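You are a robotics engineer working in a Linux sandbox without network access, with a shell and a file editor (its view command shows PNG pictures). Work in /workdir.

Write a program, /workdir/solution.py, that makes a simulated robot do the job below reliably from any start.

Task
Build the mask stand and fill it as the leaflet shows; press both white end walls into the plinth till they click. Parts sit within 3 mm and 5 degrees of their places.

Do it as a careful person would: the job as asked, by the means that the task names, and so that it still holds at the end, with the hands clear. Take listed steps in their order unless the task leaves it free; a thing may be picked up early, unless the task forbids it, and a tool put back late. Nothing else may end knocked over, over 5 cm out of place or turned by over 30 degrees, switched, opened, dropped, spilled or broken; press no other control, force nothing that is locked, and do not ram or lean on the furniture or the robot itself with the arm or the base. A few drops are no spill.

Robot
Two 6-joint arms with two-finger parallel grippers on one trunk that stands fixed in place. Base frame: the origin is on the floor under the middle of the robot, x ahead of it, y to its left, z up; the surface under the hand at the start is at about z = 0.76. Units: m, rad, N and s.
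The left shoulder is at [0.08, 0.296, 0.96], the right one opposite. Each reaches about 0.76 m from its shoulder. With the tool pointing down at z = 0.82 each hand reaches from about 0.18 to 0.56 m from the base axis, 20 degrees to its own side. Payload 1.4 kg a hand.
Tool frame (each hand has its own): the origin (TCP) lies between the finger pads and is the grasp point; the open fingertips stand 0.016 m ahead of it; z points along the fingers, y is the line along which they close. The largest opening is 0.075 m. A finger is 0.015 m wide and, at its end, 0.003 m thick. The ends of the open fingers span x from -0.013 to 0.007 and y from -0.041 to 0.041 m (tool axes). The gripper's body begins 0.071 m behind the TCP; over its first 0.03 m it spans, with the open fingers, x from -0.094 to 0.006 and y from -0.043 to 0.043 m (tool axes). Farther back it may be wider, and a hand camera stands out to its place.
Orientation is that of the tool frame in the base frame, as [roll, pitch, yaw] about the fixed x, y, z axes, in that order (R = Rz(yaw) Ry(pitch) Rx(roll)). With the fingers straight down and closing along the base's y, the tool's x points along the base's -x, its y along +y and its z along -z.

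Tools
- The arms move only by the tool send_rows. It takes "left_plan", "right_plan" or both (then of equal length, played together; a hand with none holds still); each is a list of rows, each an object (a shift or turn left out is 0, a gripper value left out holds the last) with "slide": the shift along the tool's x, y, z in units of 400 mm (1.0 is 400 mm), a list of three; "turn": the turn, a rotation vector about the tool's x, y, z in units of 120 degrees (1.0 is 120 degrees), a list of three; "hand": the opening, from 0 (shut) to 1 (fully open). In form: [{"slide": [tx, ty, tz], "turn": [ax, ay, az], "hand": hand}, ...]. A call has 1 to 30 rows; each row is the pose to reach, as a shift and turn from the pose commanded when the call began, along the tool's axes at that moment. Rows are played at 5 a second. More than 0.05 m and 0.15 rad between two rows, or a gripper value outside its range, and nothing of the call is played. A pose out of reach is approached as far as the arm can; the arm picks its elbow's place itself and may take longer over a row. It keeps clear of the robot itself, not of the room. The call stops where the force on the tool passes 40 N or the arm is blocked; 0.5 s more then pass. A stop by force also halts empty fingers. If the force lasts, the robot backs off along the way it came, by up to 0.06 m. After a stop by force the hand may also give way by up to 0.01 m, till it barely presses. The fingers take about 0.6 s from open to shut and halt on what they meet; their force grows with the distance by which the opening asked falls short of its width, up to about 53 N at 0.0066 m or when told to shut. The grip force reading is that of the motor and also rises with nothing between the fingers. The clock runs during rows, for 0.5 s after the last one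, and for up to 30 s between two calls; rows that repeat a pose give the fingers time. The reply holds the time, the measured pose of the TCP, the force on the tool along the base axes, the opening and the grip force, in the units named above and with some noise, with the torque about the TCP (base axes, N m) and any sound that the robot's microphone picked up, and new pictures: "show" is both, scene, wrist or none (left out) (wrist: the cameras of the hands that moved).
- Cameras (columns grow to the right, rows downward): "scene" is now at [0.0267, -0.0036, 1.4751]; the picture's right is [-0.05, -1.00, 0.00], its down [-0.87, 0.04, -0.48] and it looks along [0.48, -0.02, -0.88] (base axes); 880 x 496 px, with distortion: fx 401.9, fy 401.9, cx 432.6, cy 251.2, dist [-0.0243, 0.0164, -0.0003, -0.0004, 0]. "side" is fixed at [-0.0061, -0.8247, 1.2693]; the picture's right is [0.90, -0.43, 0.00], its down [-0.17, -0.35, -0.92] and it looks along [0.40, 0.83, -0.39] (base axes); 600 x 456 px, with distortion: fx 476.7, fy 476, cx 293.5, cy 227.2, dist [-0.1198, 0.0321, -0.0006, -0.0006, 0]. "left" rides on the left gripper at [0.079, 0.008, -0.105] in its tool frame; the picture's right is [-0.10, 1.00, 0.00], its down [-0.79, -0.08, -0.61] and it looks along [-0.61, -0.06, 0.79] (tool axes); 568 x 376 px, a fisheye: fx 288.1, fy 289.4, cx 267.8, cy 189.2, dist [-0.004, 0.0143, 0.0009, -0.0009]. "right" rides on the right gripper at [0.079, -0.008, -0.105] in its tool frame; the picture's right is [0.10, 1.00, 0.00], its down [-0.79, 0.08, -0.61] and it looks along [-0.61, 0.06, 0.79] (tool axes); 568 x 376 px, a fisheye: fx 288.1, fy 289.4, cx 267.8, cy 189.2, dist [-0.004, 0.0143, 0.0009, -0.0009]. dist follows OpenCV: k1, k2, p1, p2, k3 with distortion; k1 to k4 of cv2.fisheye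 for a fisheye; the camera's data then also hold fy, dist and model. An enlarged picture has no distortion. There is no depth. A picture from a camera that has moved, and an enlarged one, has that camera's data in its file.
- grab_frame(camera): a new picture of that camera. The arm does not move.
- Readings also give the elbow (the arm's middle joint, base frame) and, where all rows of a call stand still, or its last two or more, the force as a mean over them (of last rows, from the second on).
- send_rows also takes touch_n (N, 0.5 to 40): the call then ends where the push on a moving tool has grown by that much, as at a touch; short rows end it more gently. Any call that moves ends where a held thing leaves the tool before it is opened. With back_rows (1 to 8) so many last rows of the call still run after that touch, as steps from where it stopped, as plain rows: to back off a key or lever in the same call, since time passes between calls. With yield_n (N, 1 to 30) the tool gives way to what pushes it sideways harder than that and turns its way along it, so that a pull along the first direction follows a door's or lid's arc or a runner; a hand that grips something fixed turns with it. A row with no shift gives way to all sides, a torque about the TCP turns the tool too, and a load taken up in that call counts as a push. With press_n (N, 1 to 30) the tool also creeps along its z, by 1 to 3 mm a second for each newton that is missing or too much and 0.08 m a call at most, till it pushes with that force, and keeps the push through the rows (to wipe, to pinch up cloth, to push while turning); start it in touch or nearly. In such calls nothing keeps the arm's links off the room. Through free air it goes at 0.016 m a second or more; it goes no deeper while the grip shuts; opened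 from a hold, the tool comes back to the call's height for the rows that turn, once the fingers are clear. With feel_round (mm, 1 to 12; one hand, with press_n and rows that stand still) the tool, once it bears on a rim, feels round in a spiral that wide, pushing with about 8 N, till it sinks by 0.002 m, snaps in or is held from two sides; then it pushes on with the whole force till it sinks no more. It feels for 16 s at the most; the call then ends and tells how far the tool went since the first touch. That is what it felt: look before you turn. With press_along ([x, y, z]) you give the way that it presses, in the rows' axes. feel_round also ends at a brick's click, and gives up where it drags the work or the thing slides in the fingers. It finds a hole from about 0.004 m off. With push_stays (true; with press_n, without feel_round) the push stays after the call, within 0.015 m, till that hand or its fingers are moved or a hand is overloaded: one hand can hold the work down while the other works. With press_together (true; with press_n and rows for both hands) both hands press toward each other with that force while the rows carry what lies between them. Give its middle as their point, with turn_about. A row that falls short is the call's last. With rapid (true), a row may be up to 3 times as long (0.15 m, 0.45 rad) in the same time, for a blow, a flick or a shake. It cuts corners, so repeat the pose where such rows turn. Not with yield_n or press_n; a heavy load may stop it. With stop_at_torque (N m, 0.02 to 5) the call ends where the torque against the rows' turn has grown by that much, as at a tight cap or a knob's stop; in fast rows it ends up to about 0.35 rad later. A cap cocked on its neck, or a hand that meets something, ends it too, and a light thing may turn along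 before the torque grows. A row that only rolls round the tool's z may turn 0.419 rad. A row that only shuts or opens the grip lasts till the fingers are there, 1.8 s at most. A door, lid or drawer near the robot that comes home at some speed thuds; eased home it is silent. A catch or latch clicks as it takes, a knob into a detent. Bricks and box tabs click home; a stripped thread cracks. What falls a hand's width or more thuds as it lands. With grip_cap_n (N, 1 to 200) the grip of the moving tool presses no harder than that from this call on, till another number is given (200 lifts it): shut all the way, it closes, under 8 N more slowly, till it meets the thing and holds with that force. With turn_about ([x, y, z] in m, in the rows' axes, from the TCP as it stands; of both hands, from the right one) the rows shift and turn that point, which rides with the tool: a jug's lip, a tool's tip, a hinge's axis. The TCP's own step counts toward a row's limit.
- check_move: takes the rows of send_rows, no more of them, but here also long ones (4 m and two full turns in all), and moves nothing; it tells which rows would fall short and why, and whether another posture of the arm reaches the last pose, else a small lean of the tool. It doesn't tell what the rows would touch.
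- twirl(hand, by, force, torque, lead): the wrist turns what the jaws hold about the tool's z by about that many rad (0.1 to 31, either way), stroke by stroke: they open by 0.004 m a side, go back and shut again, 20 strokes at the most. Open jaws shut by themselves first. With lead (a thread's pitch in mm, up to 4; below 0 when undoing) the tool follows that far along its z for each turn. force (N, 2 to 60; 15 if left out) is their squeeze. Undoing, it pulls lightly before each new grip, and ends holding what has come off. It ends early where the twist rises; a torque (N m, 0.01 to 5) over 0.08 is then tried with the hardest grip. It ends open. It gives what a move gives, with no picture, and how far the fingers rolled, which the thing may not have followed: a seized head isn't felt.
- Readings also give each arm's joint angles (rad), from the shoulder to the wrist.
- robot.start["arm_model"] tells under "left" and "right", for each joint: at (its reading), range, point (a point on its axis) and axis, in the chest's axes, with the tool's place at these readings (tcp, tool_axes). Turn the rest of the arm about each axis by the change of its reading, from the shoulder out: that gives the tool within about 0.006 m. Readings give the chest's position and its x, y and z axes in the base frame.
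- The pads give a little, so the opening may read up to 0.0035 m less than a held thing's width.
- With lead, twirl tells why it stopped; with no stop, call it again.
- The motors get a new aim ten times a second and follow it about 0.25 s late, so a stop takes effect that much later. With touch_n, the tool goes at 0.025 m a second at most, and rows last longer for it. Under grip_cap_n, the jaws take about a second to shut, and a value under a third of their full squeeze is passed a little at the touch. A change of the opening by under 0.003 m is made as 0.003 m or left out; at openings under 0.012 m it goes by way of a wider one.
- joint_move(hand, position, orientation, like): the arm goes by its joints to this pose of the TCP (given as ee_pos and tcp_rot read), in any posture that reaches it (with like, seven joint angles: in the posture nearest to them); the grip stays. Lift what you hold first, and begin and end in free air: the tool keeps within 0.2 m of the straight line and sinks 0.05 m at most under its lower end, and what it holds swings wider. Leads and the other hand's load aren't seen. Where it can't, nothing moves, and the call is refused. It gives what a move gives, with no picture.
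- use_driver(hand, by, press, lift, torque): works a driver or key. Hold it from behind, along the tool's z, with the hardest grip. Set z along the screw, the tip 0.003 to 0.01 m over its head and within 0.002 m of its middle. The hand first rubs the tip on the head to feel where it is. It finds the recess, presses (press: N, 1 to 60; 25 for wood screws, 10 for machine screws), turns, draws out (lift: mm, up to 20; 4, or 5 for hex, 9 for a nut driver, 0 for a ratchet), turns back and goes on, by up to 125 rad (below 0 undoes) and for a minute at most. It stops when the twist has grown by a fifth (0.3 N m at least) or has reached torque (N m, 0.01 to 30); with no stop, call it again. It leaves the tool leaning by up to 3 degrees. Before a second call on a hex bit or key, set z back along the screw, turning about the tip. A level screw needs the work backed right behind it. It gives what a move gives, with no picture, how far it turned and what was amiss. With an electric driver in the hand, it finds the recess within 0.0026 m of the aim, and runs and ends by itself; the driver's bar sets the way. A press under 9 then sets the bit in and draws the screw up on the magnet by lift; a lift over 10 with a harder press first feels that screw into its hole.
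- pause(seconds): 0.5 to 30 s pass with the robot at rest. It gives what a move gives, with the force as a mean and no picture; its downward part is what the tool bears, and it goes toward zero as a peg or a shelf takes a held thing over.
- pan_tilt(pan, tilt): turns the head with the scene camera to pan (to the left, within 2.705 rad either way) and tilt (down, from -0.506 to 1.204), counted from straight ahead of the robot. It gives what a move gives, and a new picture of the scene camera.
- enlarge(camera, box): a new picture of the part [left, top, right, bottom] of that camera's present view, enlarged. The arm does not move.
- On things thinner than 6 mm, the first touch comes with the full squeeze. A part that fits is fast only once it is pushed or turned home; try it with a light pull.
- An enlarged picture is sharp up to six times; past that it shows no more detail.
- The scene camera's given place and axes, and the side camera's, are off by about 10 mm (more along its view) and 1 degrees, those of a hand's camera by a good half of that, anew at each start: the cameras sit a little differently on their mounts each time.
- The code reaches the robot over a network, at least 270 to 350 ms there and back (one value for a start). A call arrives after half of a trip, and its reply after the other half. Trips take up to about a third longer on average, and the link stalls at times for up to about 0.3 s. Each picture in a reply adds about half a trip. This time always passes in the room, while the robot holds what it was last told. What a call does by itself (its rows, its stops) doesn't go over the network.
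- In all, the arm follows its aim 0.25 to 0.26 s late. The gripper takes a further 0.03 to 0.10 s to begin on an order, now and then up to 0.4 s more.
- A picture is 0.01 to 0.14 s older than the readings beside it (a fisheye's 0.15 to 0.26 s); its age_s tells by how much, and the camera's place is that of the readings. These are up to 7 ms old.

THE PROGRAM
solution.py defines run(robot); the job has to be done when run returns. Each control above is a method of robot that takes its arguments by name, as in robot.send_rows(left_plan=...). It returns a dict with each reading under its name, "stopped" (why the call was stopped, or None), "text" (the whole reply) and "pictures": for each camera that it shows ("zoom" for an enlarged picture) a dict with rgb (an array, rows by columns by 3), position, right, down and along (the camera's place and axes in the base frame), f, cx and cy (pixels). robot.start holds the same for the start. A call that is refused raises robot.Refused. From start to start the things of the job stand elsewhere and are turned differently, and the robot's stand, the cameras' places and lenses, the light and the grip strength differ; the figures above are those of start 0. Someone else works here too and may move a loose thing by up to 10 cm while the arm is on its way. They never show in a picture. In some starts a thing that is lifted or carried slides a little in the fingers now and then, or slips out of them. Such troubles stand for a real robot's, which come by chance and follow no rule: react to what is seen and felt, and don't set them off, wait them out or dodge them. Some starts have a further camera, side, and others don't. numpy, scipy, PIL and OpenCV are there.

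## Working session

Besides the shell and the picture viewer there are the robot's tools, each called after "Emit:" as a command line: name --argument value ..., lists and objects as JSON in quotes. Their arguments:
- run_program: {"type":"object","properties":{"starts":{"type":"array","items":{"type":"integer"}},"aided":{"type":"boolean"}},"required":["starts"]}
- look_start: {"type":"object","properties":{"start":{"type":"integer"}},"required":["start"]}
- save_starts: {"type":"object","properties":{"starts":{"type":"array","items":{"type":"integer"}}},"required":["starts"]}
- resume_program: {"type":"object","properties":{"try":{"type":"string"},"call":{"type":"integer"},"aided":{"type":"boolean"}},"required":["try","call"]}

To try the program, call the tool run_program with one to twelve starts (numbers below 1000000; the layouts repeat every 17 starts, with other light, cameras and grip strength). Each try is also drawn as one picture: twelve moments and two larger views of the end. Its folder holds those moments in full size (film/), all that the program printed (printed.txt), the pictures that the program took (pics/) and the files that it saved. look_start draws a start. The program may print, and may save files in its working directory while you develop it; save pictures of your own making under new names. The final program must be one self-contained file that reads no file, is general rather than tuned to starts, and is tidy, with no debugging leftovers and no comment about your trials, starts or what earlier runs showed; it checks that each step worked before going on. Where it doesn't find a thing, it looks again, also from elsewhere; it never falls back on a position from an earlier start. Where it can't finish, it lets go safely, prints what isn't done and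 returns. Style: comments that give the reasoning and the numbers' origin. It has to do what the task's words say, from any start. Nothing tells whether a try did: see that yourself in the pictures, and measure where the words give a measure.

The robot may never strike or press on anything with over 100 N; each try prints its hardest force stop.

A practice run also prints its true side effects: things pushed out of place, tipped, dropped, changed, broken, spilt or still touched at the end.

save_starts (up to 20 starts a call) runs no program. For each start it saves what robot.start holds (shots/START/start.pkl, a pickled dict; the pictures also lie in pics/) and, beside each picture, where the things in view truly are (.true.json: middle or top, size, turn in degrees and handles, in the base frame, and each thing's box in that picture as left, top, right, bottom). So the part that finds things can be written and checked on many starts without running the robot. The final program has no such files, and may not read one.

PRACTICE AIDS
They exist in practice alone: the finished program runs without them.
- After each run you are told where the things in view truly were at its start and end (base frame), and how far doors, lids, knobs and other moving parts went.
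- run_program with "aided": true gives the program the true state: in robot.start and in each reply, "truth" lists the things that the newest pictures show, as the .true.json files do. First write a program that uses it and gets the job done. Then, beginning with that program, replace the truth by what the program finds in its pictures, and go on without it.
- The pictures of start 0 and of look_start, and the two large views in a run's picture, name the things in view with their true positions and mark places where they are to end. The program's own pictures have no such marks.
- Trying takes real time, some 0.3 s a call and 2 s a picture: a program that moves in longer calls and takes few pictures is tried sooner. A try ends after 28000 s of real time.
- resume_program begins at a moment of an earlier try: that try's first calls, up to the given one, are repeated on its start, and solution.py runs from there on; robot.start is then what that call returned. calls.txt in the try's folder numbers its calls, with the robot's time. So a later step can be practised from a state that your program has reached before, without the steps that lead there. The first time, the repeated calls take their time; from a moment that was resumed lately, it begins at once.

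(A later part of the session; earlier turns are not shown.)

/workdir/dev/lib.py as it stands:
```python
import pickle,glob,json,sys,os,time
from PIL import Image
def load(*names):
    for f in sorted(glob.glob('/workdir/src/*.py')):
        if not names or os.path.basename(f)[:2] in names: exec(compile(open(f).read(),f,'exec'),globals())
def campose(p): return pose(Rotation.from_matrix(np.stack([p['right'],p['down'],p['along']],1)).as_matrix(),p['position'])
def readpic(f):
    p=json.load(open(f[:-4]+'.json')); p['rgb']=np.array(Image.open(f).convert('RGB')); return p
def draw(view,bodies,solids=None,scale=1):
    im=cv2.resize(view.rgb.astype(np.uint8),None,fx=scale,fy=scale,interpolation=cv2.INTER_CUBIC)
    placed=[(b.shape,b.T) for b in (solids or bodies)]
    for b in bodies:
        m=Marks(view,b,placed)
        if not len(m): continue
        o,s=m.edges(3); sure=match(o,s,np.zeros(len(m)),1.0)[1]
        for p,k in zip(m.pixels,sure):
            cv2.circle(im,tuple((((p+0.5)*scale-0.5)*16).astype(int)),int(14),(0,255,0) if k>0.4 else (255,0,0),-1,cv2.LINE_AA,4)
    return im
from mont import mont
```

```bash
cd /workdir; cat src/90_steps.py
```

```text
# -------------------------------------------------------- taking and fitting

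GENTLE_GRIP = 20  # N: neither crushes a bundle nor bends a panel edge to edge
TOLERANCE = 3 * MM  # as the task gives it


def reach_for(bench, arm, part, closing, opening):
    """Bring the open fingers round a part, correcting by the hand's camera."""
    bench.travel(arm, way_out(arm, part.T @ closing, opening, bench.obstacles(arm), 0.065),
                 opening)
    if not shows(bench.look(arm, [part], part.corners), part):
        raise Trouble(f"the {part.name} is not where it was")
    # A part that lies flat is felt for with the fingertips on the floor.
    flat = abs(part.T[2, 0]) > 0.7 and not bench.holder(part)
    above = at(z=(part.shape.size[0] + 0.004) * flat)
    arm.glide(above @ part.T @ closing, 0.008)
    bench.look(arm, [part])
    for allowed in (0.6, 0.8, 1.2) if flat else (1.5,):
        if apart(arm.hand, above @ part.T @ closing)[0] > allowed * MM:
            arm.glide(above @ part.T @ closing)
    aim = at(z=-0.002) @ part.T @ closing
    for _ in range(3 * flat):
        arm.follow(arm.joints(line(arm.hand, aim, 0.002, 0.01)), tremor=1.5, free=False)
        short = gap(part.T @ closing, arm.hand)[2]
        print("floor", gap(part.T @ closing, arm.hand)[:3] / MM)
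        if short < MM:
            break
        aim = at(z=-min(short, 0.005)) @ aim


def shut_on(bench, arm, part):
    """Shut the fingers on a part and make sure that they hold it."""
    gentle = part in bench.bundles or part in bench.panels and arm.width > 0.01
    for _ in range(2):
        with suppress(Trouble):  # a part that rocks may halt them
            arm.set_opening(0, grip_cap_n=GENTLE_GRIP if gentle else 200)
            break
    arm.note(bench.robot.call("pause", seconds=0.8))
    if not arm.holds():
        raise Trouble(f"the fingers missed the {part.name}")
    arm.load, part.T = part, arm.hand @ inverse(arm.grip)


def draw_into_line(arm, part, hold, lean):
    """Tip a bundle into line with a leaning hand, 4 degrees at a time, and
    narrow the fingers as it comes. Shut at once, they would squirt it out."""
    angles = np.linspace(0, lean, abs(lean) // 4 + 1)
    for angle, T in [(angle, tipped(part, angle)) for angle in angles]:
        with suppress(Trouble):  # the robot may take its rocking for a loss
            arm.creep(arm.joints([T @ leaning(hold, lean - angle)]))
            arm.set_opening(span(part, lean - angle) + 6 * MM)
        part.T = T


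def span(part, lean):
    """The opening that a leaning hand needs for a part, at a grip of middling depth."""
    return part.shape.size[0] + 0.045 * abs(lean * DEG)


def close_on(bench, arm, part, grips, hold):
    """Take a grip. The pads bring the part into their plane; within that, it
    stays as it was met."""
    off = gap(at(), inverse(part.T @ hold) @ arm.hand) * [1, 0, 1, 0, 1, 0]
    arm.width, arm.play_room = grips.width, grips.play
    arm.grip = hold @ nudged(at(), off)
    shut_on(bench, arm, part)


def look_at_load(bench, arm):
    if not any(shows(bench.look(arm, overhead=arm.load.corners, loose=loose), arm.load, 0.6)
               for loose in (2, 8)):
        raise Trouble(f"the {arm.load.name} can't be seen in the hand")


def take(bench, part, arm, grips, hold, lean):
    closing = leaning(hold, lean)
    bench.park(bench.other(arm))
    opening = roomiest_opening(at(z=0.012 * (part.T[2, 2] < 0.7)) @ part.T @ closing,
                               span(part, lean) if lean else grips.width,
                               bench.obstacles(arm, [part]), grips.play)
    reach_for(bench, arm, part, closing, opening)
    part.origin = part.T
    if lean:
        draw_into_line(arm, part, hold, lean)
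    close_on(bench, arm, part, grips, hold)
    if not bench.on_plinth(part):
        # 30 mm clears the 16 mm blocks that parts stand between.
        arm.glide(shifted(arm.hand, 0.03 * Z), 0.005, tremor=1.5)
    look_at_load(bench, arm)
    if apart(arm.grip, hold)[0] > 0.009 and not lean:
        set_down(bench, arm)
        raise Trouble(f"the {part.name} slid in the fingers")


def open_up(bench, arm):
    part, arm.load = arm.load, None
    arm.set_opening(roomiest_opening(arm.hand, arm.width, bench.obstacles(arm, [part]),
                                     arm.play_room))


def let_go(bench, arm):
    if arm.load:
        open_up(bench, arm)
    away = way_out(arm, arm.hand, arm.opening, bench.obstacles(arm), 0.06)
    arm.creep(arm.joints(line(arm.hand, away, 0.006, 0.02)))


def set_down(bench, arm):
    """Lower the held part onto the spot that it was taken from, and let go."""
    arm.glide(at(z=-0.002) @ arm.load.origin @ arm.grip, 0.004, tremor=1.5, free=False)
    let_go(bench, arm)


def hand_over(bench, plan, giver, hold, meeting):
    part, taker = giver.load, bench.other(giver)
    lift_clear(bench, giver)
    print("handover", giver.side, meeting[:3, 3], meeting[:3, 2], hold[:3, 3] / MM)
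    bench.park(taker)
    bench.travel(giver, meeting @ giver.grip)
    look_at_load(bench, giver)
    reach_for(bench, taker, part, hold, plan.fine.width + 2 * plan.fine.play)
    close_on(bench, taker, part, plan.fine, hold)
    let_go(bench, giver)
    bench.park(giver)
    look_at_load(bench, taker)


def foot_of(part, goal):
    """Where the two ends of a part's foot are, less where they should be."""
    ends = np.outer([-1, 1], Y) * part.shape.high[1]
    return apply(inverse(goal) @ part.T, ends) - ends


def look_at_stand(bench, arm, loose=1):
    """See the held part and the stand together. Tells whether both showed."""
    points = np.vstack([arm.load.corners, bench.plinth.corners])
    for loose in (loose, 4):
        fit = bench.look(arm, [bench.plinth], points, loose)
        if shows(fit, arm.load) and shows(fit, bench.plinth):
            return True
    return False


def bring(bench, arm, way, touching=False):
    """Move the held part through poses that are given in the plinth's frame.
    The catch of a wall springs at a nudge of 1 N, so walls are touched softly."""
    hands = [arm.hand]
    for T in way:
        hands += line(hands[-1], bench.plinth.T @ T @ arm.grip, 0.002, 0.01)
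    # On these short ways the elbow may be a little straighter than elsewhere.
    if arm.spare(hands).min() < -0.12:
        raise Trouble(f"the {arm.side} arm can't reach that far")
    if touching and arm.load not in bench.walls:
        arm.creep(arm.joints(hands[1:]))
    else:
        arm.follow(arm.joints(hands[1:]), tremor=1.5, free=not touching)


def line_up(bench, arm, T):
    """Hover with the part's foot as near to a pose as friction allows: each
    settling lands within about a millimetre, so try a few."""
    for allowed in (0.4, 0.5, 0.6, 0.8, 1.0):
        bring(bench, arm, [T])
        miss = foot_of(arm.load, bench.plinth.T @ T)
        if abs(miss * [1, 0.6, 0]).max() < allowed * MM:
            break


def lift_clear(bench, arm):
    """If the held part is in the stand, draw it straight up and out."""
    part = arm.load
    now = inverse(bench.plinth.T) @ part.T
    rise = part.place[2, 3] + part.entry + 0.015 - now[2, 3]
    if bench.on_plinth(part) and rise > 0:
        bring(bench, arm, [at(z=rise) @ now], touching=True)


def enter(bench, arm):
    """Carry the held part to the stand and get its foot into the opening.

    A slot has only 0.5 mm of play. So a wall goes in with its nearer corner
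    first and 6 mm short of the slot's end. That corner is swept across the
    slot till it drops in, slides up to the end, and the wall is set upright.
    """
    part, end = arm.load, 0
    if part in bench.walls:
        along = (bench.plinth.T @ part.place)[:3, 1]
        end = -np.sign(along @ (bench.plinth.T[:3, 3] - arm.chain.shoulder))
    corner = at(y=end * part.shape.high[1])

    def lowered(depth, across=0, short=6, tilt=6):
        return (part.place @ at(across * MM, -end * short * MM, part.mouth - depth * MM)
                @ corner @ spin(X, -end * tilt * DEG) @ inverse(corner))

    def foot():
        return foot_of(part, bench.plinth.T @ lowered(0, 0, 0, 0))

    def look(loose=1):
        if not look_at_stand(bench, arm, loose):
            raise Trouble(f"the {part.name} and the plinth can't both be seen")

    lift_clear(bench, arm)
    bench.travel(arm, bench.plinth.T @ at(z=part.entry + 0.02) @ part.place @ arm.grip)
    look(loose=3)
    # The straighter the elbow, the more the hand's height scatters.
    hover = np.interp(arm.q[2], (0.6, 1.5), (7, 3))
    dip = [lowered(-hover), lowered(hover + 3)]
    if end:
        # A corner that bears on the plinth skids the way that the arm yields;
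        # friction holds back about 40 % of that.
        yields = arm.bend(Z, (part.T @ corner)[:3, 3])[1]
        skid = 0.6 * yields @ part.T[:3, 0] / yields[2]
        side = np.copysign(1.5, skid)
        dip = [lowered(-hover, -side), lowered(2, -side - 2 * skid),
               lowered(10, 2 * side - 10 * skid)]
        print("skid", round(skid, 2), round(hover))
    bring(bench, arm, [at(z=part.entry - part.mouth + 0.002) @ dip[0]])
    # Should the pictures mislead, later attempts aim a little to each side.
    for aside in ((0, 0), (0, 0), (0, 0), (1, 0), (-1, 0), (0, 1), (0, -1), (2, 0), (-2, 0)):
        way = np.array(dip) @ at(*np.array(aside) * MM)
        look()
        line_up(bench, arm, way[0])
        bring(bench, arm, way[1:], touching=True)
        print("dip", foot().ravel() / MM)
        if foot()[:, 2].min() < -0.002:
            # The arm is soft, so it may have to aim well past the slot's end.
            for past in (3, 7, 11):
                if end * foot()[:, 1].mean() < -MM:
                    bring(bench, arm, [lowered(10, short=-past)], touching=True)
            bring(bench, arm, [lowered(10, 0, -3, 0), lowered(10, 0, 0, 0)], touching=True)
            look()
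            print("in", foot().ravel() / MM)
            # A panel that is further off than half its groove's width has missed it.
            if foot()[:, 2].max() < -0.003 and (part not in bench.panels
                                                or abs(foot()[:, 0]).max() < 2.6 * MM):
                return
        bring(bench, arm, [at(z=0.003) @ dip[0]], touching=True)
        if not end and bench.robot.latched < 2:
            raise Trouble(f"the {part.name} has sprung a wall's catch")
    raise Trouble(f"the {part.name} does not go in")


def descend(bench, arm):
    """Lower the held part in stages, so that a jam or a slide in the fingers
    is noticed before the soft arm pushes hard. The hand trails its aim on the
    way down, so each stage aims lower by what the last one fell short."""
    part, lag = arm.load, 0.0
    # Walls are pressed the last bit of the way; bundles are first centred.
    end = at(z=part.drop + 3 * MM * (part in bench.walls + bench.bundles)) @ part.place

    def height():
        return foot_of(part, bench.plinth.T @ end)[:, 2].mean()

    for _ in range(12):
        if height() < 2 * MM + lag / 3:
            return
        aim = max(height() - 0.028, 0) - lag
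        bring(bench, arm, [at(z=aim) @ end], touching=True)
        lag = max(height() - aim, 0)
        look_at_stand(bench, arm)
        print("stage", round(aim / MM), round(lag / MM, 1), foot_of(part, bench.plinth.T @ part.place).ravel() / MM)
        if lag > 0.014:
            break
    if height() > 7 * MM:
        raise Trouble(f"the {part.name} jams")


def misfit(bench, part, views):
    """Fit a part that rests in the stand. Tells how far its middle is off its
    place and how it is turned, in the plinth's axes; None if it doesn't show."""
    cameras = [view.camera for view in views if view.camera is not bench.head]
    priors = [Prior(camera, camera.T, 1, 0.3) for camera in cameras]
    # A bundle stands flat on the plinth; the rest sit in close fits.
    freedom = np.array([(1, 1, 0.1), (0.1, 0.1, 0.5)] if part in bench.bundles
                       else [(0.4, 0.4, 1), (0.5, 0.2, 0.2)])
    for spread in (3 * freedom, 8 * freedom, [8, 4]):
        part.T = bench.plinth.T @ part.place
        fit = Fit(views, bench.things, bench.things, cameras + [bench.plinth, part],
                  priors + [bench.prior(bench.plinth, 0.5),
                            Prior(part, part.place, *spread, bench.plinth)], 100)
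        print("seat", part.name, "%d %.2f" % fit.support(part), gap(part.place, inverse(bench.plinth.T) @ part.T) / np.repeat([MM, DEG], 3))
        if shows(fit, part, 0.6):
            middle = at(*part.shape.middle)
            return gap(part.place @ middle, inverse(bench.plinth.T) @ part.T @ middle)
    return None


def within(miss, far, turned):
    return np.linalg.norm(miss[:3]) < far and np.linalg.norm(miss[3:]) < turned


def centre(bench, arm):
    """A bundle has play all round, so only the hand can put it right. It may
    rock as it is let go, so it is measured with the fingers open. If it is
    off, it is lifted by 2 mm, where nothing drags on it, and moved."""
    part, aim = arm.load, arm.load.place
    for allowed in (1.0, 1.0, 1.3, 1.3, 1.6, np.inf):
        line_up(bench, arm, at(z=0.002) @ aim)
        bring(bench, arm, [at(z=-0.004) @ aim], touching=True)
        open_up(bench, arm)
        miss = misfit(bench, part, [bench.stand_view(part)])
        if miss is None or within(miss, allowed * MM, 2 * allowed * DEG):
            return
        # Part of each miss is chance, so only 70 % of it is made up for.
        aim = nudged(aim, -0.7 * miss * [1, 1, 0, 0, 0, 1])
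        shut_on(bench, arm, part)


def check_seat(bench, arm, part, allowed):
    """Measure from two sides how a part sits that has just been let go. If
    it is off by more than allowed, it counts as loose again."""
    near = bench.hand_view(arm)
    bench.locate_hand(arm, near)
    bench.park(arm)
    miss = misfit(bench, part, [near, bench.stand_view(part)])
    if miss is None or not within(miss, allowed, 3.5 * DEG):
        part.ride_on(None)
        raise Trouble(f"the {part.name} does not sit in its place")
    if part not in bench.bundles:
        part.local = part.place  # close fits are truer than the pictures


def get_hold(bench, part, failures):
    """Have the part in a hand that can place it. A grip in which it has
    failed twice is changed, if the other hand can take over."""
    plan = Plan(bench, part, failures)
    arm = bench.holder(part)
    if arm and failures >= 2 and (meeting := plan.meeting(arm)):
        hand_over(bench, plan, arm, *meeting)
    if not arm:
        if bench.on_plinth(part):
            plan.places = [(place, drop) for place, drop in plan.places if not part.either_way
                           or (bench.plinth.T @ place)[:3, 0] @ part.T[:3, 0] > 0]
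        take(bench, part, *plan.first_grip())
    for _ in range(3):
        arm = bench.holder(part)
        # The true grip is a little off the planned one, so be more lenient now.
        costs = plan.placing(arm, arm.grip[None], least_gap=-MM, margin=0.03)
        if costs.min() < np.inf and arm.width == plan.fine.width:
            part.place, part.drop = plan.places[costs.argmin()]
            print("drop", part.drop)
            return arm
        if not (meeting := plan.meeting(arm)):
            break
        hand_over(bench, plan, arm, *meeting)
    raise Trouble(f"no hand gets a good grip on the {part.name}")


def install(bench, part, failures):
    survey(bench)
    if part.T is None or bench.plinth.T is None:
        raise Trouble(f"the {part.name} or the plinth is not to be seen")
    if part in bench.bundles and not bench.holder(part):
        stand_up(bench, part)
    arm = get_hold(bench, part, failures)
    if (abs(foot_of(part, bench.plinth.T @ part.place)) > (0.008, 0.02, part.mouth - 0.003)).any():
        enter(bench, arm)
    descend(bench, arm)
    # The pictures measure to about a millimetre, so first leave that in hand.
    allowed = TOLERANCE - MM * (failures < 2)
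    if part in bench.walls:
        # It is left standing on its catch, up to 3 mm high, to be pressed later.
        allowed += 3 * MM
    elif part in bench.bundles:
        centre(bench, arm)
    part.ride_on(bench.plinth)
    part.local = part.place
    let_go(bench, arm)
    check_seat(bench, arm, part, allowed)
```

```bash
cd /workdir; cat src/40_vision.py src/35_parts.py; cat dev/shim.py dev/flow.py
```

```text
# ----------------------------------------------------- fitting to pictures

class Body:
    """A thing or a camera with a pose T in the room. It may ride on another."""

    landmark = True  # whether a camera may take its bearings from it

    def __init__(self, name, shape=None, T=None):
        self.name, self.shape = name, shape
        self.carrier, self.local = None, T

    @property
    def T(self):
        if self.carrier is None or self.local is None:
            return self.local
        return None if self.carrier.T is None else self.carrier.T @ self.local

    @T.setter
    def T(self, T):
        alone = self.carrier is None or T is None
        self.local = T if alone else inverse(self.carrier.T) @ T

    def ride_on(self, carrier):
        T, self.carrier = self.T, carrier
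        self.T = T

    def mover(self, free):
        """The free body that this one moves with, if any."""
        return self if self in free else self.carrier if self.carrier in free else None


def set_poses(bodies, poses):
    """Carriers first, so that their riders end up where they are told."""
    for body, T in sorted(zip(bodies, poses), key=lambda pair: bool(pair[0].carrier)):
        body.T = T


def camera_pose(picture):
    axes = np.stack([picture[k] for k in ("right", "down", "along")], 1)
    return pose(Rotation.from_matrix(axes).as_matrix(), picture["position"])


class View:
    """An enlarged (so undistorted) picture and the camera that took it."""

    def __init__(self, picture, camera):
        self.camera = camera
        self.f = picture["f"]
        # cx and cy count from the picture's corner, arrays from pixel centres.
        self.centre = np.array([picture["cx"], picture["cy"]]) - 0.5
        self.rgb = np.asarray(picture["rgb"], np.float32)
        self.size = np.array(self.rgb.shape[1::-1])
        smooth = cv2.GaussianBlur(self.rgb, (0, 0), 1.0)
        self.slopes = [cv2.Sobel(smooth, -1, *d, scale=1 / 8)
                       for d in ((1, 0), (0, 1))]
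        # Most of a picture is plain, so the median slope is its grain.
        self.grain = np.median(np.linalg.norm(self.slopes[0], axis=2)) + 0.1
        self.blockers = None  # Boxes of the robot's parts that are in the way

    def project(self, points):
        local = apply(inverse(self.camera.T), points)
        depth = np.maximum(local[..., 2:], 1e-3)
        return self.f * local[..., :2] / depth + self.centre, local[..., 2]

    def holds(self, pixels, border=3):
        return ((pixels > border) & (pixels < self.size - 1 - border)).all(-1)

    def hidden(self, points, solids):
        eye = self.camera.T[:3, 3]
        hidden = np.zeros(len(points), bool)
        if self.blockers:
            hidden = self.blockers.crossed(points, eye) > 0
        for shape, T in solids:
            back = inverse(T)
            hidden[~hidden] = shape.hides(apply(back, points[~hidden]),
                                          apply(back, eye))
        return hidden


def read_pixels(image, pixels):
    grid = np.asarray(pixels, np.float32)
    flat = grid.reshape(-1, 2)
    spare = -len(flat) % 256  # remap takes maps under 32768 rows only
    flat = np.pad(flat, ((0, spare), (0, 0))).reshape(-1, 256, 2)
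    got = cv2.remap(image, flat, None, cv2.INTER_LINEAR,
                    borderMode=cv2.BORDER_REPLICATE)
    got = got.reshape(flat.shape[0] * 256, -1)[:grid.size // 2]
    return got.reshape(grid.shape[:-1] + image.shape[2:])


class Marks:
    """The points of one body's edges that one view should show."""

    PITCH = 6  # pixels between the points used

    def __init__(self, view, body, solids):
        self.view, self.body = view, body
        shape, T = body.shape, body.T
        eye = apply(inverse(T), view.camera.T[:3, 3])
        local, out, facing, rim = shape.outline(eye)
        points = apply(T, local)
        pixels, depth = view.project(points)
        run = view.project(apply(T, local + shape.along * shape.SPACING))[0]
        run -= pixels
        keep = (facing & (depth > 0.03) & view.holds(pixels)
                & (shape.rank < np.linalg.norm(run, axis=1) / self.PITCH))
        lifted = apply(T, shape.points[keep] + out[keep] * 0.2 * MM)
        keep[keep] = ~view.hidden(lifted, solids)
        self.index, self.rim = np.flatnonzero(keep), rim[keep]
        self.points, self.pixels = points[keep], pixels[keep]
        self.normals = unit(run[keep])[:, ::-1] * [1, -1]
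        # Pixels that each point moves across its edge for a metre's shift.
        off = (self.pixels - view.centre) / view.f
        slope = np.c_[self.normals, -np.sum(self.normals * off, 1)]
        self.gain = slope @ view.camera.T[:3, :3].T * view.f / depth[keep, None]

    def __len__(self):
        return len(self.points)

    def jacobian(self, free):
        J = np.zeros((len(self), 6 * len(free)))
        for body, sign in ((self.body.mover(free), 1), (self.view.camera, -1)):
            if body in free:
                k = 6 * free.index(body)
                arm = self.points - body.T[:3, 3]
                J[:, k:k + 6] += sign * np.c_[self.gain, np.cross(arm, self.gain)]
        return J

    def edges(self, reach, most=8):
        """Offsets and strengths (0 to 1) of the picture's edges that run
        past each point, within so many pixels."""
        steps = np.arange(-reach - 1, reach + 2)
        n = self.normals[:, None]
        across = np.zeros((len(self), len(steps), 3), np.float32)
        along = across.copy()
        for side in (-2, 0, 2):
            where = (self.pixels[:, None] + n * steps[:, None]
                     + side * n[..., ::-1] * [1, -1])
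            gx, gy = (read_pixels(s, where) for s in self.view.slopes)
            across += (gx * n[..., :1] + gy * n[..., 1:]) / 3
            along += (gx * n[..., 1:] - gy * n[..., :1]) / 3
        size = np.linalg.norm(across, axis=2)
        before, here, after = size[:, :-2], size[:, 1:-1], size[:, 2:]
        clear = (here - 2 * np.linalg.norm(along, axis=2)[:, 1:-1]
                 - 1.2 * self.view.grain)
        clear = np.maximum(clear, 0) * (here >= before) * (here > after)
        strength = clear / (clear + 2.0)
        curve = np.minimum(before - 2 * here + after, -1e-6)
        offset = steps[1:-1] + np.clip((before - after) / (2 * curve), -1, 1)
        best = np.argsort(-strength, 1)[:, :most]
        pad = ((0, 0), (0, most - best.shape[1]))
        return (np.pad(np.take_along_axis(offset, best, 1), pad),
                np.pad(np.take_along_axis(strength, best, 1), pad))


class Prior:
    """A body is expected at a pose, in the room or relative to an anchor,
    give or take so many millimetres and degrees. These are counted along and
    about its own axes, or those of a frame that rides with it."""

    def __init__(self, body, T, mm, deg, anchor=None, about=at()):
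        self.body, self.T, self.anchor, self.about = body, T, anchor, about
        self.spread = np.r_[np.ones(3) * mm * MM, np.ones(3) * deg * DEG]

    def rows(self, free):
        wanted = (self.T if self.anchor is None else self.anchor.T @ self.T) @ self.about
        scale = np.kron(np.eye(2), wanted[:3, :3].T) / self.spread[:, None]
        J = np.zeros((6, 6 * len(free)))
        for body, sign in ((self.body, 1), (self.anchor, -1)):
            if body in free:
                k = 6 * free.index(body)
                lever = np.eye(6)
                lever[:3, 3:] = np.cross(wanted[:3, 3] - body.T[:3, 3], np.eye(3))
                J[:, k:k + 6] += sign * scale @ lever
        return J, scale @ gap(wanted, self.body.T @ self.about)


EDGE_NOISE = 1.0  # pixels; neighbouring points err alike, so it is generous
STRAY = 0.25      # an edge this weak and right on the spot counts for half


def match(offsets, strengths, moved, blur):
    """For each point, where its edge lies and how sure that is."""
    near = strengths * np.exp(-0.5 * ((offsets - moved[..., None]) / blur) ** 2)
    total = near.sum(-1) + 1e-9
    return (near * offsets).sum(-1) / total, total / (total + STRAY)


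def fit_once(marks, free, priors, reach, tries, rng):
    """One linearised fit. Edges are matched softly, first widely and then
    narrowly, from several guesses at once; the best match is taken."""
    J = np.vstack([m.jacobian(free) for m in marks])
    P, miss = (np.concatenate(a) for a in zip(*(p.rows(free) for p in priors)))
    held, pull = P.T @ P, -P.T @ miss
    loose = np.linalg.inv(held)
    if reach is None:
        wander = np.sqrt(np.sum(J @ loose * J, 1))
        reach = int(np.clip(2.5 * np.percentile(wander, 80), 4, 60))
    offsets, strengths = (np.vstack(a) for a in
                          zip(*(m.edges(reach) for m in marks)))
    steps = rng.multivariate_normal(loose @ pull, loose, tries,
                                    method="cholesky")
    steps[0] = 0
    first = reach / (3 if tries == 1 else 5)
    for blur in np.geomspace(max(first, 1.2), 0.8, 10):
        aim, sure = match(offsets, strengths, steps @ J.T, blur)
        weight = sure / max(EDGE_NOISE, blur) ** 2
        H = (J.T * weight[:, None]) @ J + held
        steps = np.linalg.solve(H, ((weight * aim) @ J + pull)[..., None])[..., 0]
    sure = match(offsets, strengths, steps @ J.T, 1.0)[1]
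    cost = np.sum((steps @ P.T + miss) ** 2, 1)
    best = np.argmax(sure.sum(1) - 1.5 * cost)
    set_poses(free, [nudged(body.T, step)
                     for body, step in zip(free, steps[best].reshape(-1, 6))])
    return np.split(sure[best], np.cumsum([len(m) for m in marks])[:-1]), H[best]


class Fit:
    """Moves the free bodies till the edges of the seen ones match the views.
    All of the solids can hide edges."""

    def __init__(self, views, seen, solids, free, priors, tries=24):
        rng = np.random.default_rng(0)
        self.marks, self.sure, self.free, self.H = [], [], free, None
        rounds = [(None, tries), (6, 1), (3, 1)] if tries else [(4, 1), (3, 1)]
        for reach, count in rounds:
            placed = [(b.shape, b.T) for b in solids]
            marks = [Marks(v, b, placed) for v in views for b in seen
                     if b.mover(free) or v.camera in free and b.landmark]
            self.marks = [m for m in marks if len(m)]
            if not self.marks:
                self.sure = []
                return
            self.sure, self.H = fit_once(self.marks, free, priors, reach,
                                         count, rng)

    def support(self, body=None):
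        """How many points should show, and which share found their edge."""
        sure = [s for m, s in zip(self.marks, self.sure) if body in (None, m.body)]
        found = np.concatenate(sure + [[]]) > 0.4
        return len(found), found.sum() / max(len(found), 1)


def bundle_shape(long, high):
    """A bundle has a 32 mm paper band round its middle, and white hems that
    take up 7.5 % of its faces along the top and the foot."""
    prints = []
    for side in (-1, 1):
        prints.append([(-13, 16 * side, high), (13, 16 * side, high), Z])
        for x in (-16, 16):
            prints.append([(x, 16 * side, 4), (x, 16 * side, high - 4), X * x / 16])
            prints += [[(x, 18 * side, z), (x, (long / 2 - 4) * side, z), X * x / 16]
                       for z in (0.075 * high, 0.925 * high)]
    return Shape([block(32, long, 0, high)], radius=2, prints=prints)


# The parts, measured by fitting these models to close-ups. Each stands on its
# origin, with its thickness along x and its length along y.
SLOT_Y, SLOT_FLOOR, PLINTH_TOP = 98, 8, 22
GROOVE_X = 47
PLINTH = Shape([block(128, 232, 0, PLINTH_TOP)],
               [block(113, 15, SLOT_FLOOR, PLINTH_TOP, y=y)
                for y in (-SLOT_Y, SLOT_Y)])
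WALL = Shape([block(14, 112, 0, 130)],
             [block(4, 5.2, 14, 130, x, y)
              for x in (-5, 5) for y in (-GROOVE_X, 0, GROOVE_X)]
             + [block(14, 13.2, 120, 130)])
RAIL = Shape([block(12, 236, 0, 44)],
             [block(12, 15.2, 0, 11, y=y) for y in (-SLOT_Y, SLOT_Y)])
PANELS = {colour: Shape([block(4, 189, 0, high)])
          for colour, high in (("blue", 70), ("orange", 58), ("green", 46))}
BUNDLES = {"blue": bundle_shape(175, 92), "yellow": bundle_shape(150, 85)}
# The parts board has its origin in the middle of its top. Its wooden blocks
# are the panels' rack and the holders for the walls and the rail.
BOARD_THICK = 10.5
BOARD = Shape([block(310, 680, -BOARD_THICK, 0)])
BLOCKS = Shape(
    [(x0, x1, y - 8, y + 8, 0, 16) for y in (175, 300)
     for x0, x1 in ((-134, -117.5), (-112.5, -62.5), (-57.5, -7.5), (-2.5, 14))]
    + [(-75, -45, y0, y1, 0, 16) for y0, y1 in ((-182.5, -166.5), (-267.5, -197.5))]
    + [block(14, 16, 0, 16, x, y) for x in (88.5, 115.5) for y in (-160, -260)],
    radius=1)
TABLE_Z, TABLE_EDGE = 0.76, 0.15
BOARD_Z = TABLE_Z + BOARD_THICK * MM
# The outline of the fully open fingers, as the hand's own camera shows it.
FINGERS = Wire([[(x, side * (37.5 + y), z) for x, y, z in points]
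                for side in (-1, 1) for points in (
                    ((7, 1.8, 15.2), (7, 6.4, -11.3), (6, 19, -41)),
                    ((6.1, -0.7, 16.2), (-3.8, -0.9, 15.8), (-13, -0.6, 6.8)))])
# The leaflet leans back by 27 degrees on an easel; its origin is at its foot.
LEAFLET = Shape([(0, 3, -210, 210, 0, 297)])
LEAFLET_LEAN = 27 * DEG
"""Development harness: recorder, checkpoints, overlays."""
import sys; sys.path.insert(0,'/workdir/dev')
import lib; lib.load()
from lib import *
import layouts
np.set_printoptions(precision=2,suppress=True,linewidth=200)
class Rec:
    def __init__(s,robot,n=0): s._r=robot; s.start=robot.start; s.Refused=robot.Refused; s.n=n; s.last=robot.start; s.truth=None
    def __getattr__(s,name):
        if name.startswith('_'): raise AttributeError(name)
        def f(**kw):
            s.n+=1; r=getattr(s._r,name)(**kw); s.last=r if 'time' in r else s.last
            if r.get('truth'): s.truth=r['truth']
            for l in r['text'].split('\n'):
                if any(w in l.lower() for w in('sound','click','thud','stopped','slid','heard')): print(f'  [{s.n}] {l[:200]}')
            return r
        return f
class P(pickle.Pickler):
    def persistent_id(s,o): return 'robot' if isinstance(o,Rec) else None
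def save(bench,name):
    with open(f'cp_{name}.pkl','wb') as f: P(f).dump((bench,bench.robot.controls.n))
    print('checkpoint',name,'call',bench.robot.controls.n)
def restore(path,rec=None):
    if rec is None:
        class R: start=pickle.load(open('/workdir/shots/0/start.pkl','rb')); Refused=Exception
        rec=Rec(R())
    class U(pickle.Unpickler):
        def persistent_load(s,i): return rec
    b,n=U(open(path,'rb')).load()
    rec.n=n
    if not hasattr(b.robot,'sounds'):
        h=b.robot.heard; b.robot.sounds=['pop']*(h['pop']>b.pops); b.robot.latched=h['snap']-h['pop']
        for w in b.walls: w.click_force=w.click_force or np.inf
    for t in [b.board,b.blocks,b.plinth,b.leaflet]+b.parts:
        w=t.name.split(); t.shape={'board':BOARD,'blocks':BLOCKS,'plinth':PLINTH,'leaflet':LEAFLET,'wall':WALL,'rail':RAIL,'panel':PANELS.get(w[0]),'bundle':BUNDLES.get(w[0])}[w[-1]]
    return b
def fmt(g): return '[%s | %s]'%(' '.join('%.1f'%x for x in g[:3]/MM),' '.join('%.1f'%x for x in g[3:]/DEG))
def overlay(fit,name):
    ims=[]
    for v in dict.fromkeys(m.view for m in fit.marks):
        im=np.ascontiguousarray(v.rgb.astype(np.uint8))
        for m,s in zip(fit.marks,fit.sure):
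            if m.view is v:
                for p,k in zip(m.pixels,s): cv2.circle(im,tuple((p*16).astype(int)),13,(0,255,0) if k>.4 else (255,0,0),-1,cv2.LINE_AA,4)
        ims.append(im)
    if ims:
        h=max(i.shape[0] for i in ims); Image.fromarray(np.hstack([np.pad(i,((0,h-i.shape[0]),(0,0),(0,0))) for i in ims])).save(name+'.jpg',quality=88)
_look=Bench.look
def look(self,arm,*a,**k):
    before=arm.hand; g0=arm.grip; t=time.process_time(); fit=_look(self,arm,*a,**k); n=self.robot.controls.n
    overlay(fit,'o%03d'%n)
    with open('looks.txt','a') as lf: print(n,arm.side[0],'%d %.2f'%fit.support(),int(bool(arm.load)),*('%.5f'%x for x in np.r_[arm.q,(arm.camera.T@inverse(arm.mount))[:3].ravel()]),file=lf)
    sup=' '.join('%s:%d/%.2f'%(b.name.replace(' ','')[:7],*fit.support(b)) for b in fit.free if b.shape is not None)
    extra=''
    if arm.load and fit.H is not None:
        i=6*fit.free.index(arm.load); extra=' grip'+fmt(gap(g0,arm.grip))+' sd'+fmt(np.sqrt(np.diag(np.linalg.inv(fit.H)))[i:i+6])
    print(f'  [{n}] look {arm.side[0]} d{fmt(gap(before,arm.hand))} all:%d/%.2f'%fit.support(),sup,extra,'%.1fs'%(time.process_time()-t))
    return fit
Bench.look=look
_shows=lib.shows
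def shows(fit,thing,*a):
    if sys._getframe(1).f_code.co_name=='size_up':
        rec=sys._getframe(1).f_locals['bench'].robot.controls; overlay(fit,'u%03d'%rec.n)
        for t in rec.truth or []:
            if t['name'].startswith(thing.name.split()[0]) and 'bundle' in t['name']: print('truth',t['tilt'],t['centre'],'mine %.1f'%np.degrees(np.arccos(thing.T[2,2])),apply(thing.T,thing.shape.middle)/MM)
    return _shows(fit,thing,*a)
lib.shows=shows
def traced(name):
    real=getattr(Arm,name)
    def f(self,q,*a,**k):
        q0=self.q.copy()
        try: return real(self,q,*a,**k)
        finally:
            e=gap(self.chain.forward(q[-1])[0],self.chain.forward(self.q)[0])
            with open('trace.txt','a') as t: print(self.robot.controls.n,self.side[0],name[0]+('' if k.get('free',True) else '!'),'q',self.q,'move',((q[-1]-q0)*1e3).round().astype(int),'err',((self.q-q[-1])*1e3).round().astype(int),'sag',(self.sag*1e3).round().astype(int),fmt(e),('foot '+fmt(np.r_[self.load.T[:3,3]*1,0,0,0])) if self.load else '',file=t)
    setattr(Arm,name,f)
traced('follow'); traced('creep')
def from_truth(b,start):
    L=layouts.layout(start%17)
    b.board.T=L['board']; b.blocks.local=np.eye(4); b.plinth.T=L['plinth']; b.walls[0].T=L['wall 1']; b.walls[1].T=L['wall 2']; b.rail.T=L['rail']
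    for p in b.panels+b.bundles: p.T=L[p.name]
    b.leaflet.T=L['board']@at(*{0:(.255,-.06),5:(.245,-.02),12:(.245,-.04),13:(.25,.013),15:(.24,-.036),16:(.25,-.08)}.get(start%17,(.25,-.06)),-.0105)@spin(Y,LEAFLET_LEAN)
def start_no(): return int(os.getcwd().split('start')[-1].split('_')[0])
def boot(robot):
    robot=Rec(robot); b=Bench(robot); from_truth(b,start_no()); b.leaflet.T=None
    for a in b.arms: b.park(a)
    v=b.head_view(apply(b.board.T,[[-.16,-.36,0],[-.16,.36,0],[.3,.4,.1],[.3,-.4,0]]))
    Fit([v],b.things,b.things,[b.head],[Prior(b.head,b.head.T,10,1)],200); f=Fit([v],b.things,b.things,[b.head],[Prior(b.head,b.head.T,2,.3)],50); overlay(f,'head')
    for a,y in ((b.left,.08),(b.right,-.1)):
        H=shifted(b.plinth.T@spin(Y,-25*DEG)@DOWN,[-.08,y,.19]); b.travel(a,H,.075)
        v=b.hand_view(a); m=a.mount; print('mount',b.calibrate_mount(a,v),fmt(gap(m,a.mount)))
        b.look(a,[b.plinth])
        if a is b.left: b.park(a)
    return b
def brief(n=3000):
    """keep the console short; everything goes to log.txt"""
    import builtins; f=open('log.txt','w'); real=builtins.print
    def p(*a,**k):
        real(*a,file=f,flush=True)
        if a and str(a[0]).startswith(('#','Not ')): real(*[str(x)[:90] for x in a])
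    builtins.print=p
def begin(robot):
    """fresh boot, or the checkpoint named in dev/resume.txt when resumed"""
    brief()
    if robot.start['time']==0: return boot(robot)
    return restore('/workdir/runs/'+open('/workdir/dev/resume.txt').read().strip(),Rec(robot))
def full(robot):
    """the real run(), logged; a resumed try goes on from the checkpoint in dev/resume.txt"""
    brief(); rec=Rec(robot); real=lib.survey; t0=time.time()
    def survey(b):
        save(b,'%03d'%rec.n); print('== t=%.0f'%rec.last['time'],[p.name for p in b.parts if not p.carrier][:1]); real(b)
    lib.survey=survey
    if robot.start['time']>0:
        b=restore('/workdir/runs/'+open('/workdir/dev/resume.txt').read().strip(),rec); b.panels[1].mouth=.106; lib.Bench.__init__=lambda s,r:s.__dict__.update(b.__dict__); lib.get_ready=lambda b:None
    try: lib.run(rec)
    finally: print('# end t=%.0f real=%.0f calls=%d'%(rec.last['time'],time.time()-t0,rec.n))
import sys; sys.path.insert(0,'/workdir/dev')
import shim; from shim import *
def run(robot): full(robot)
```

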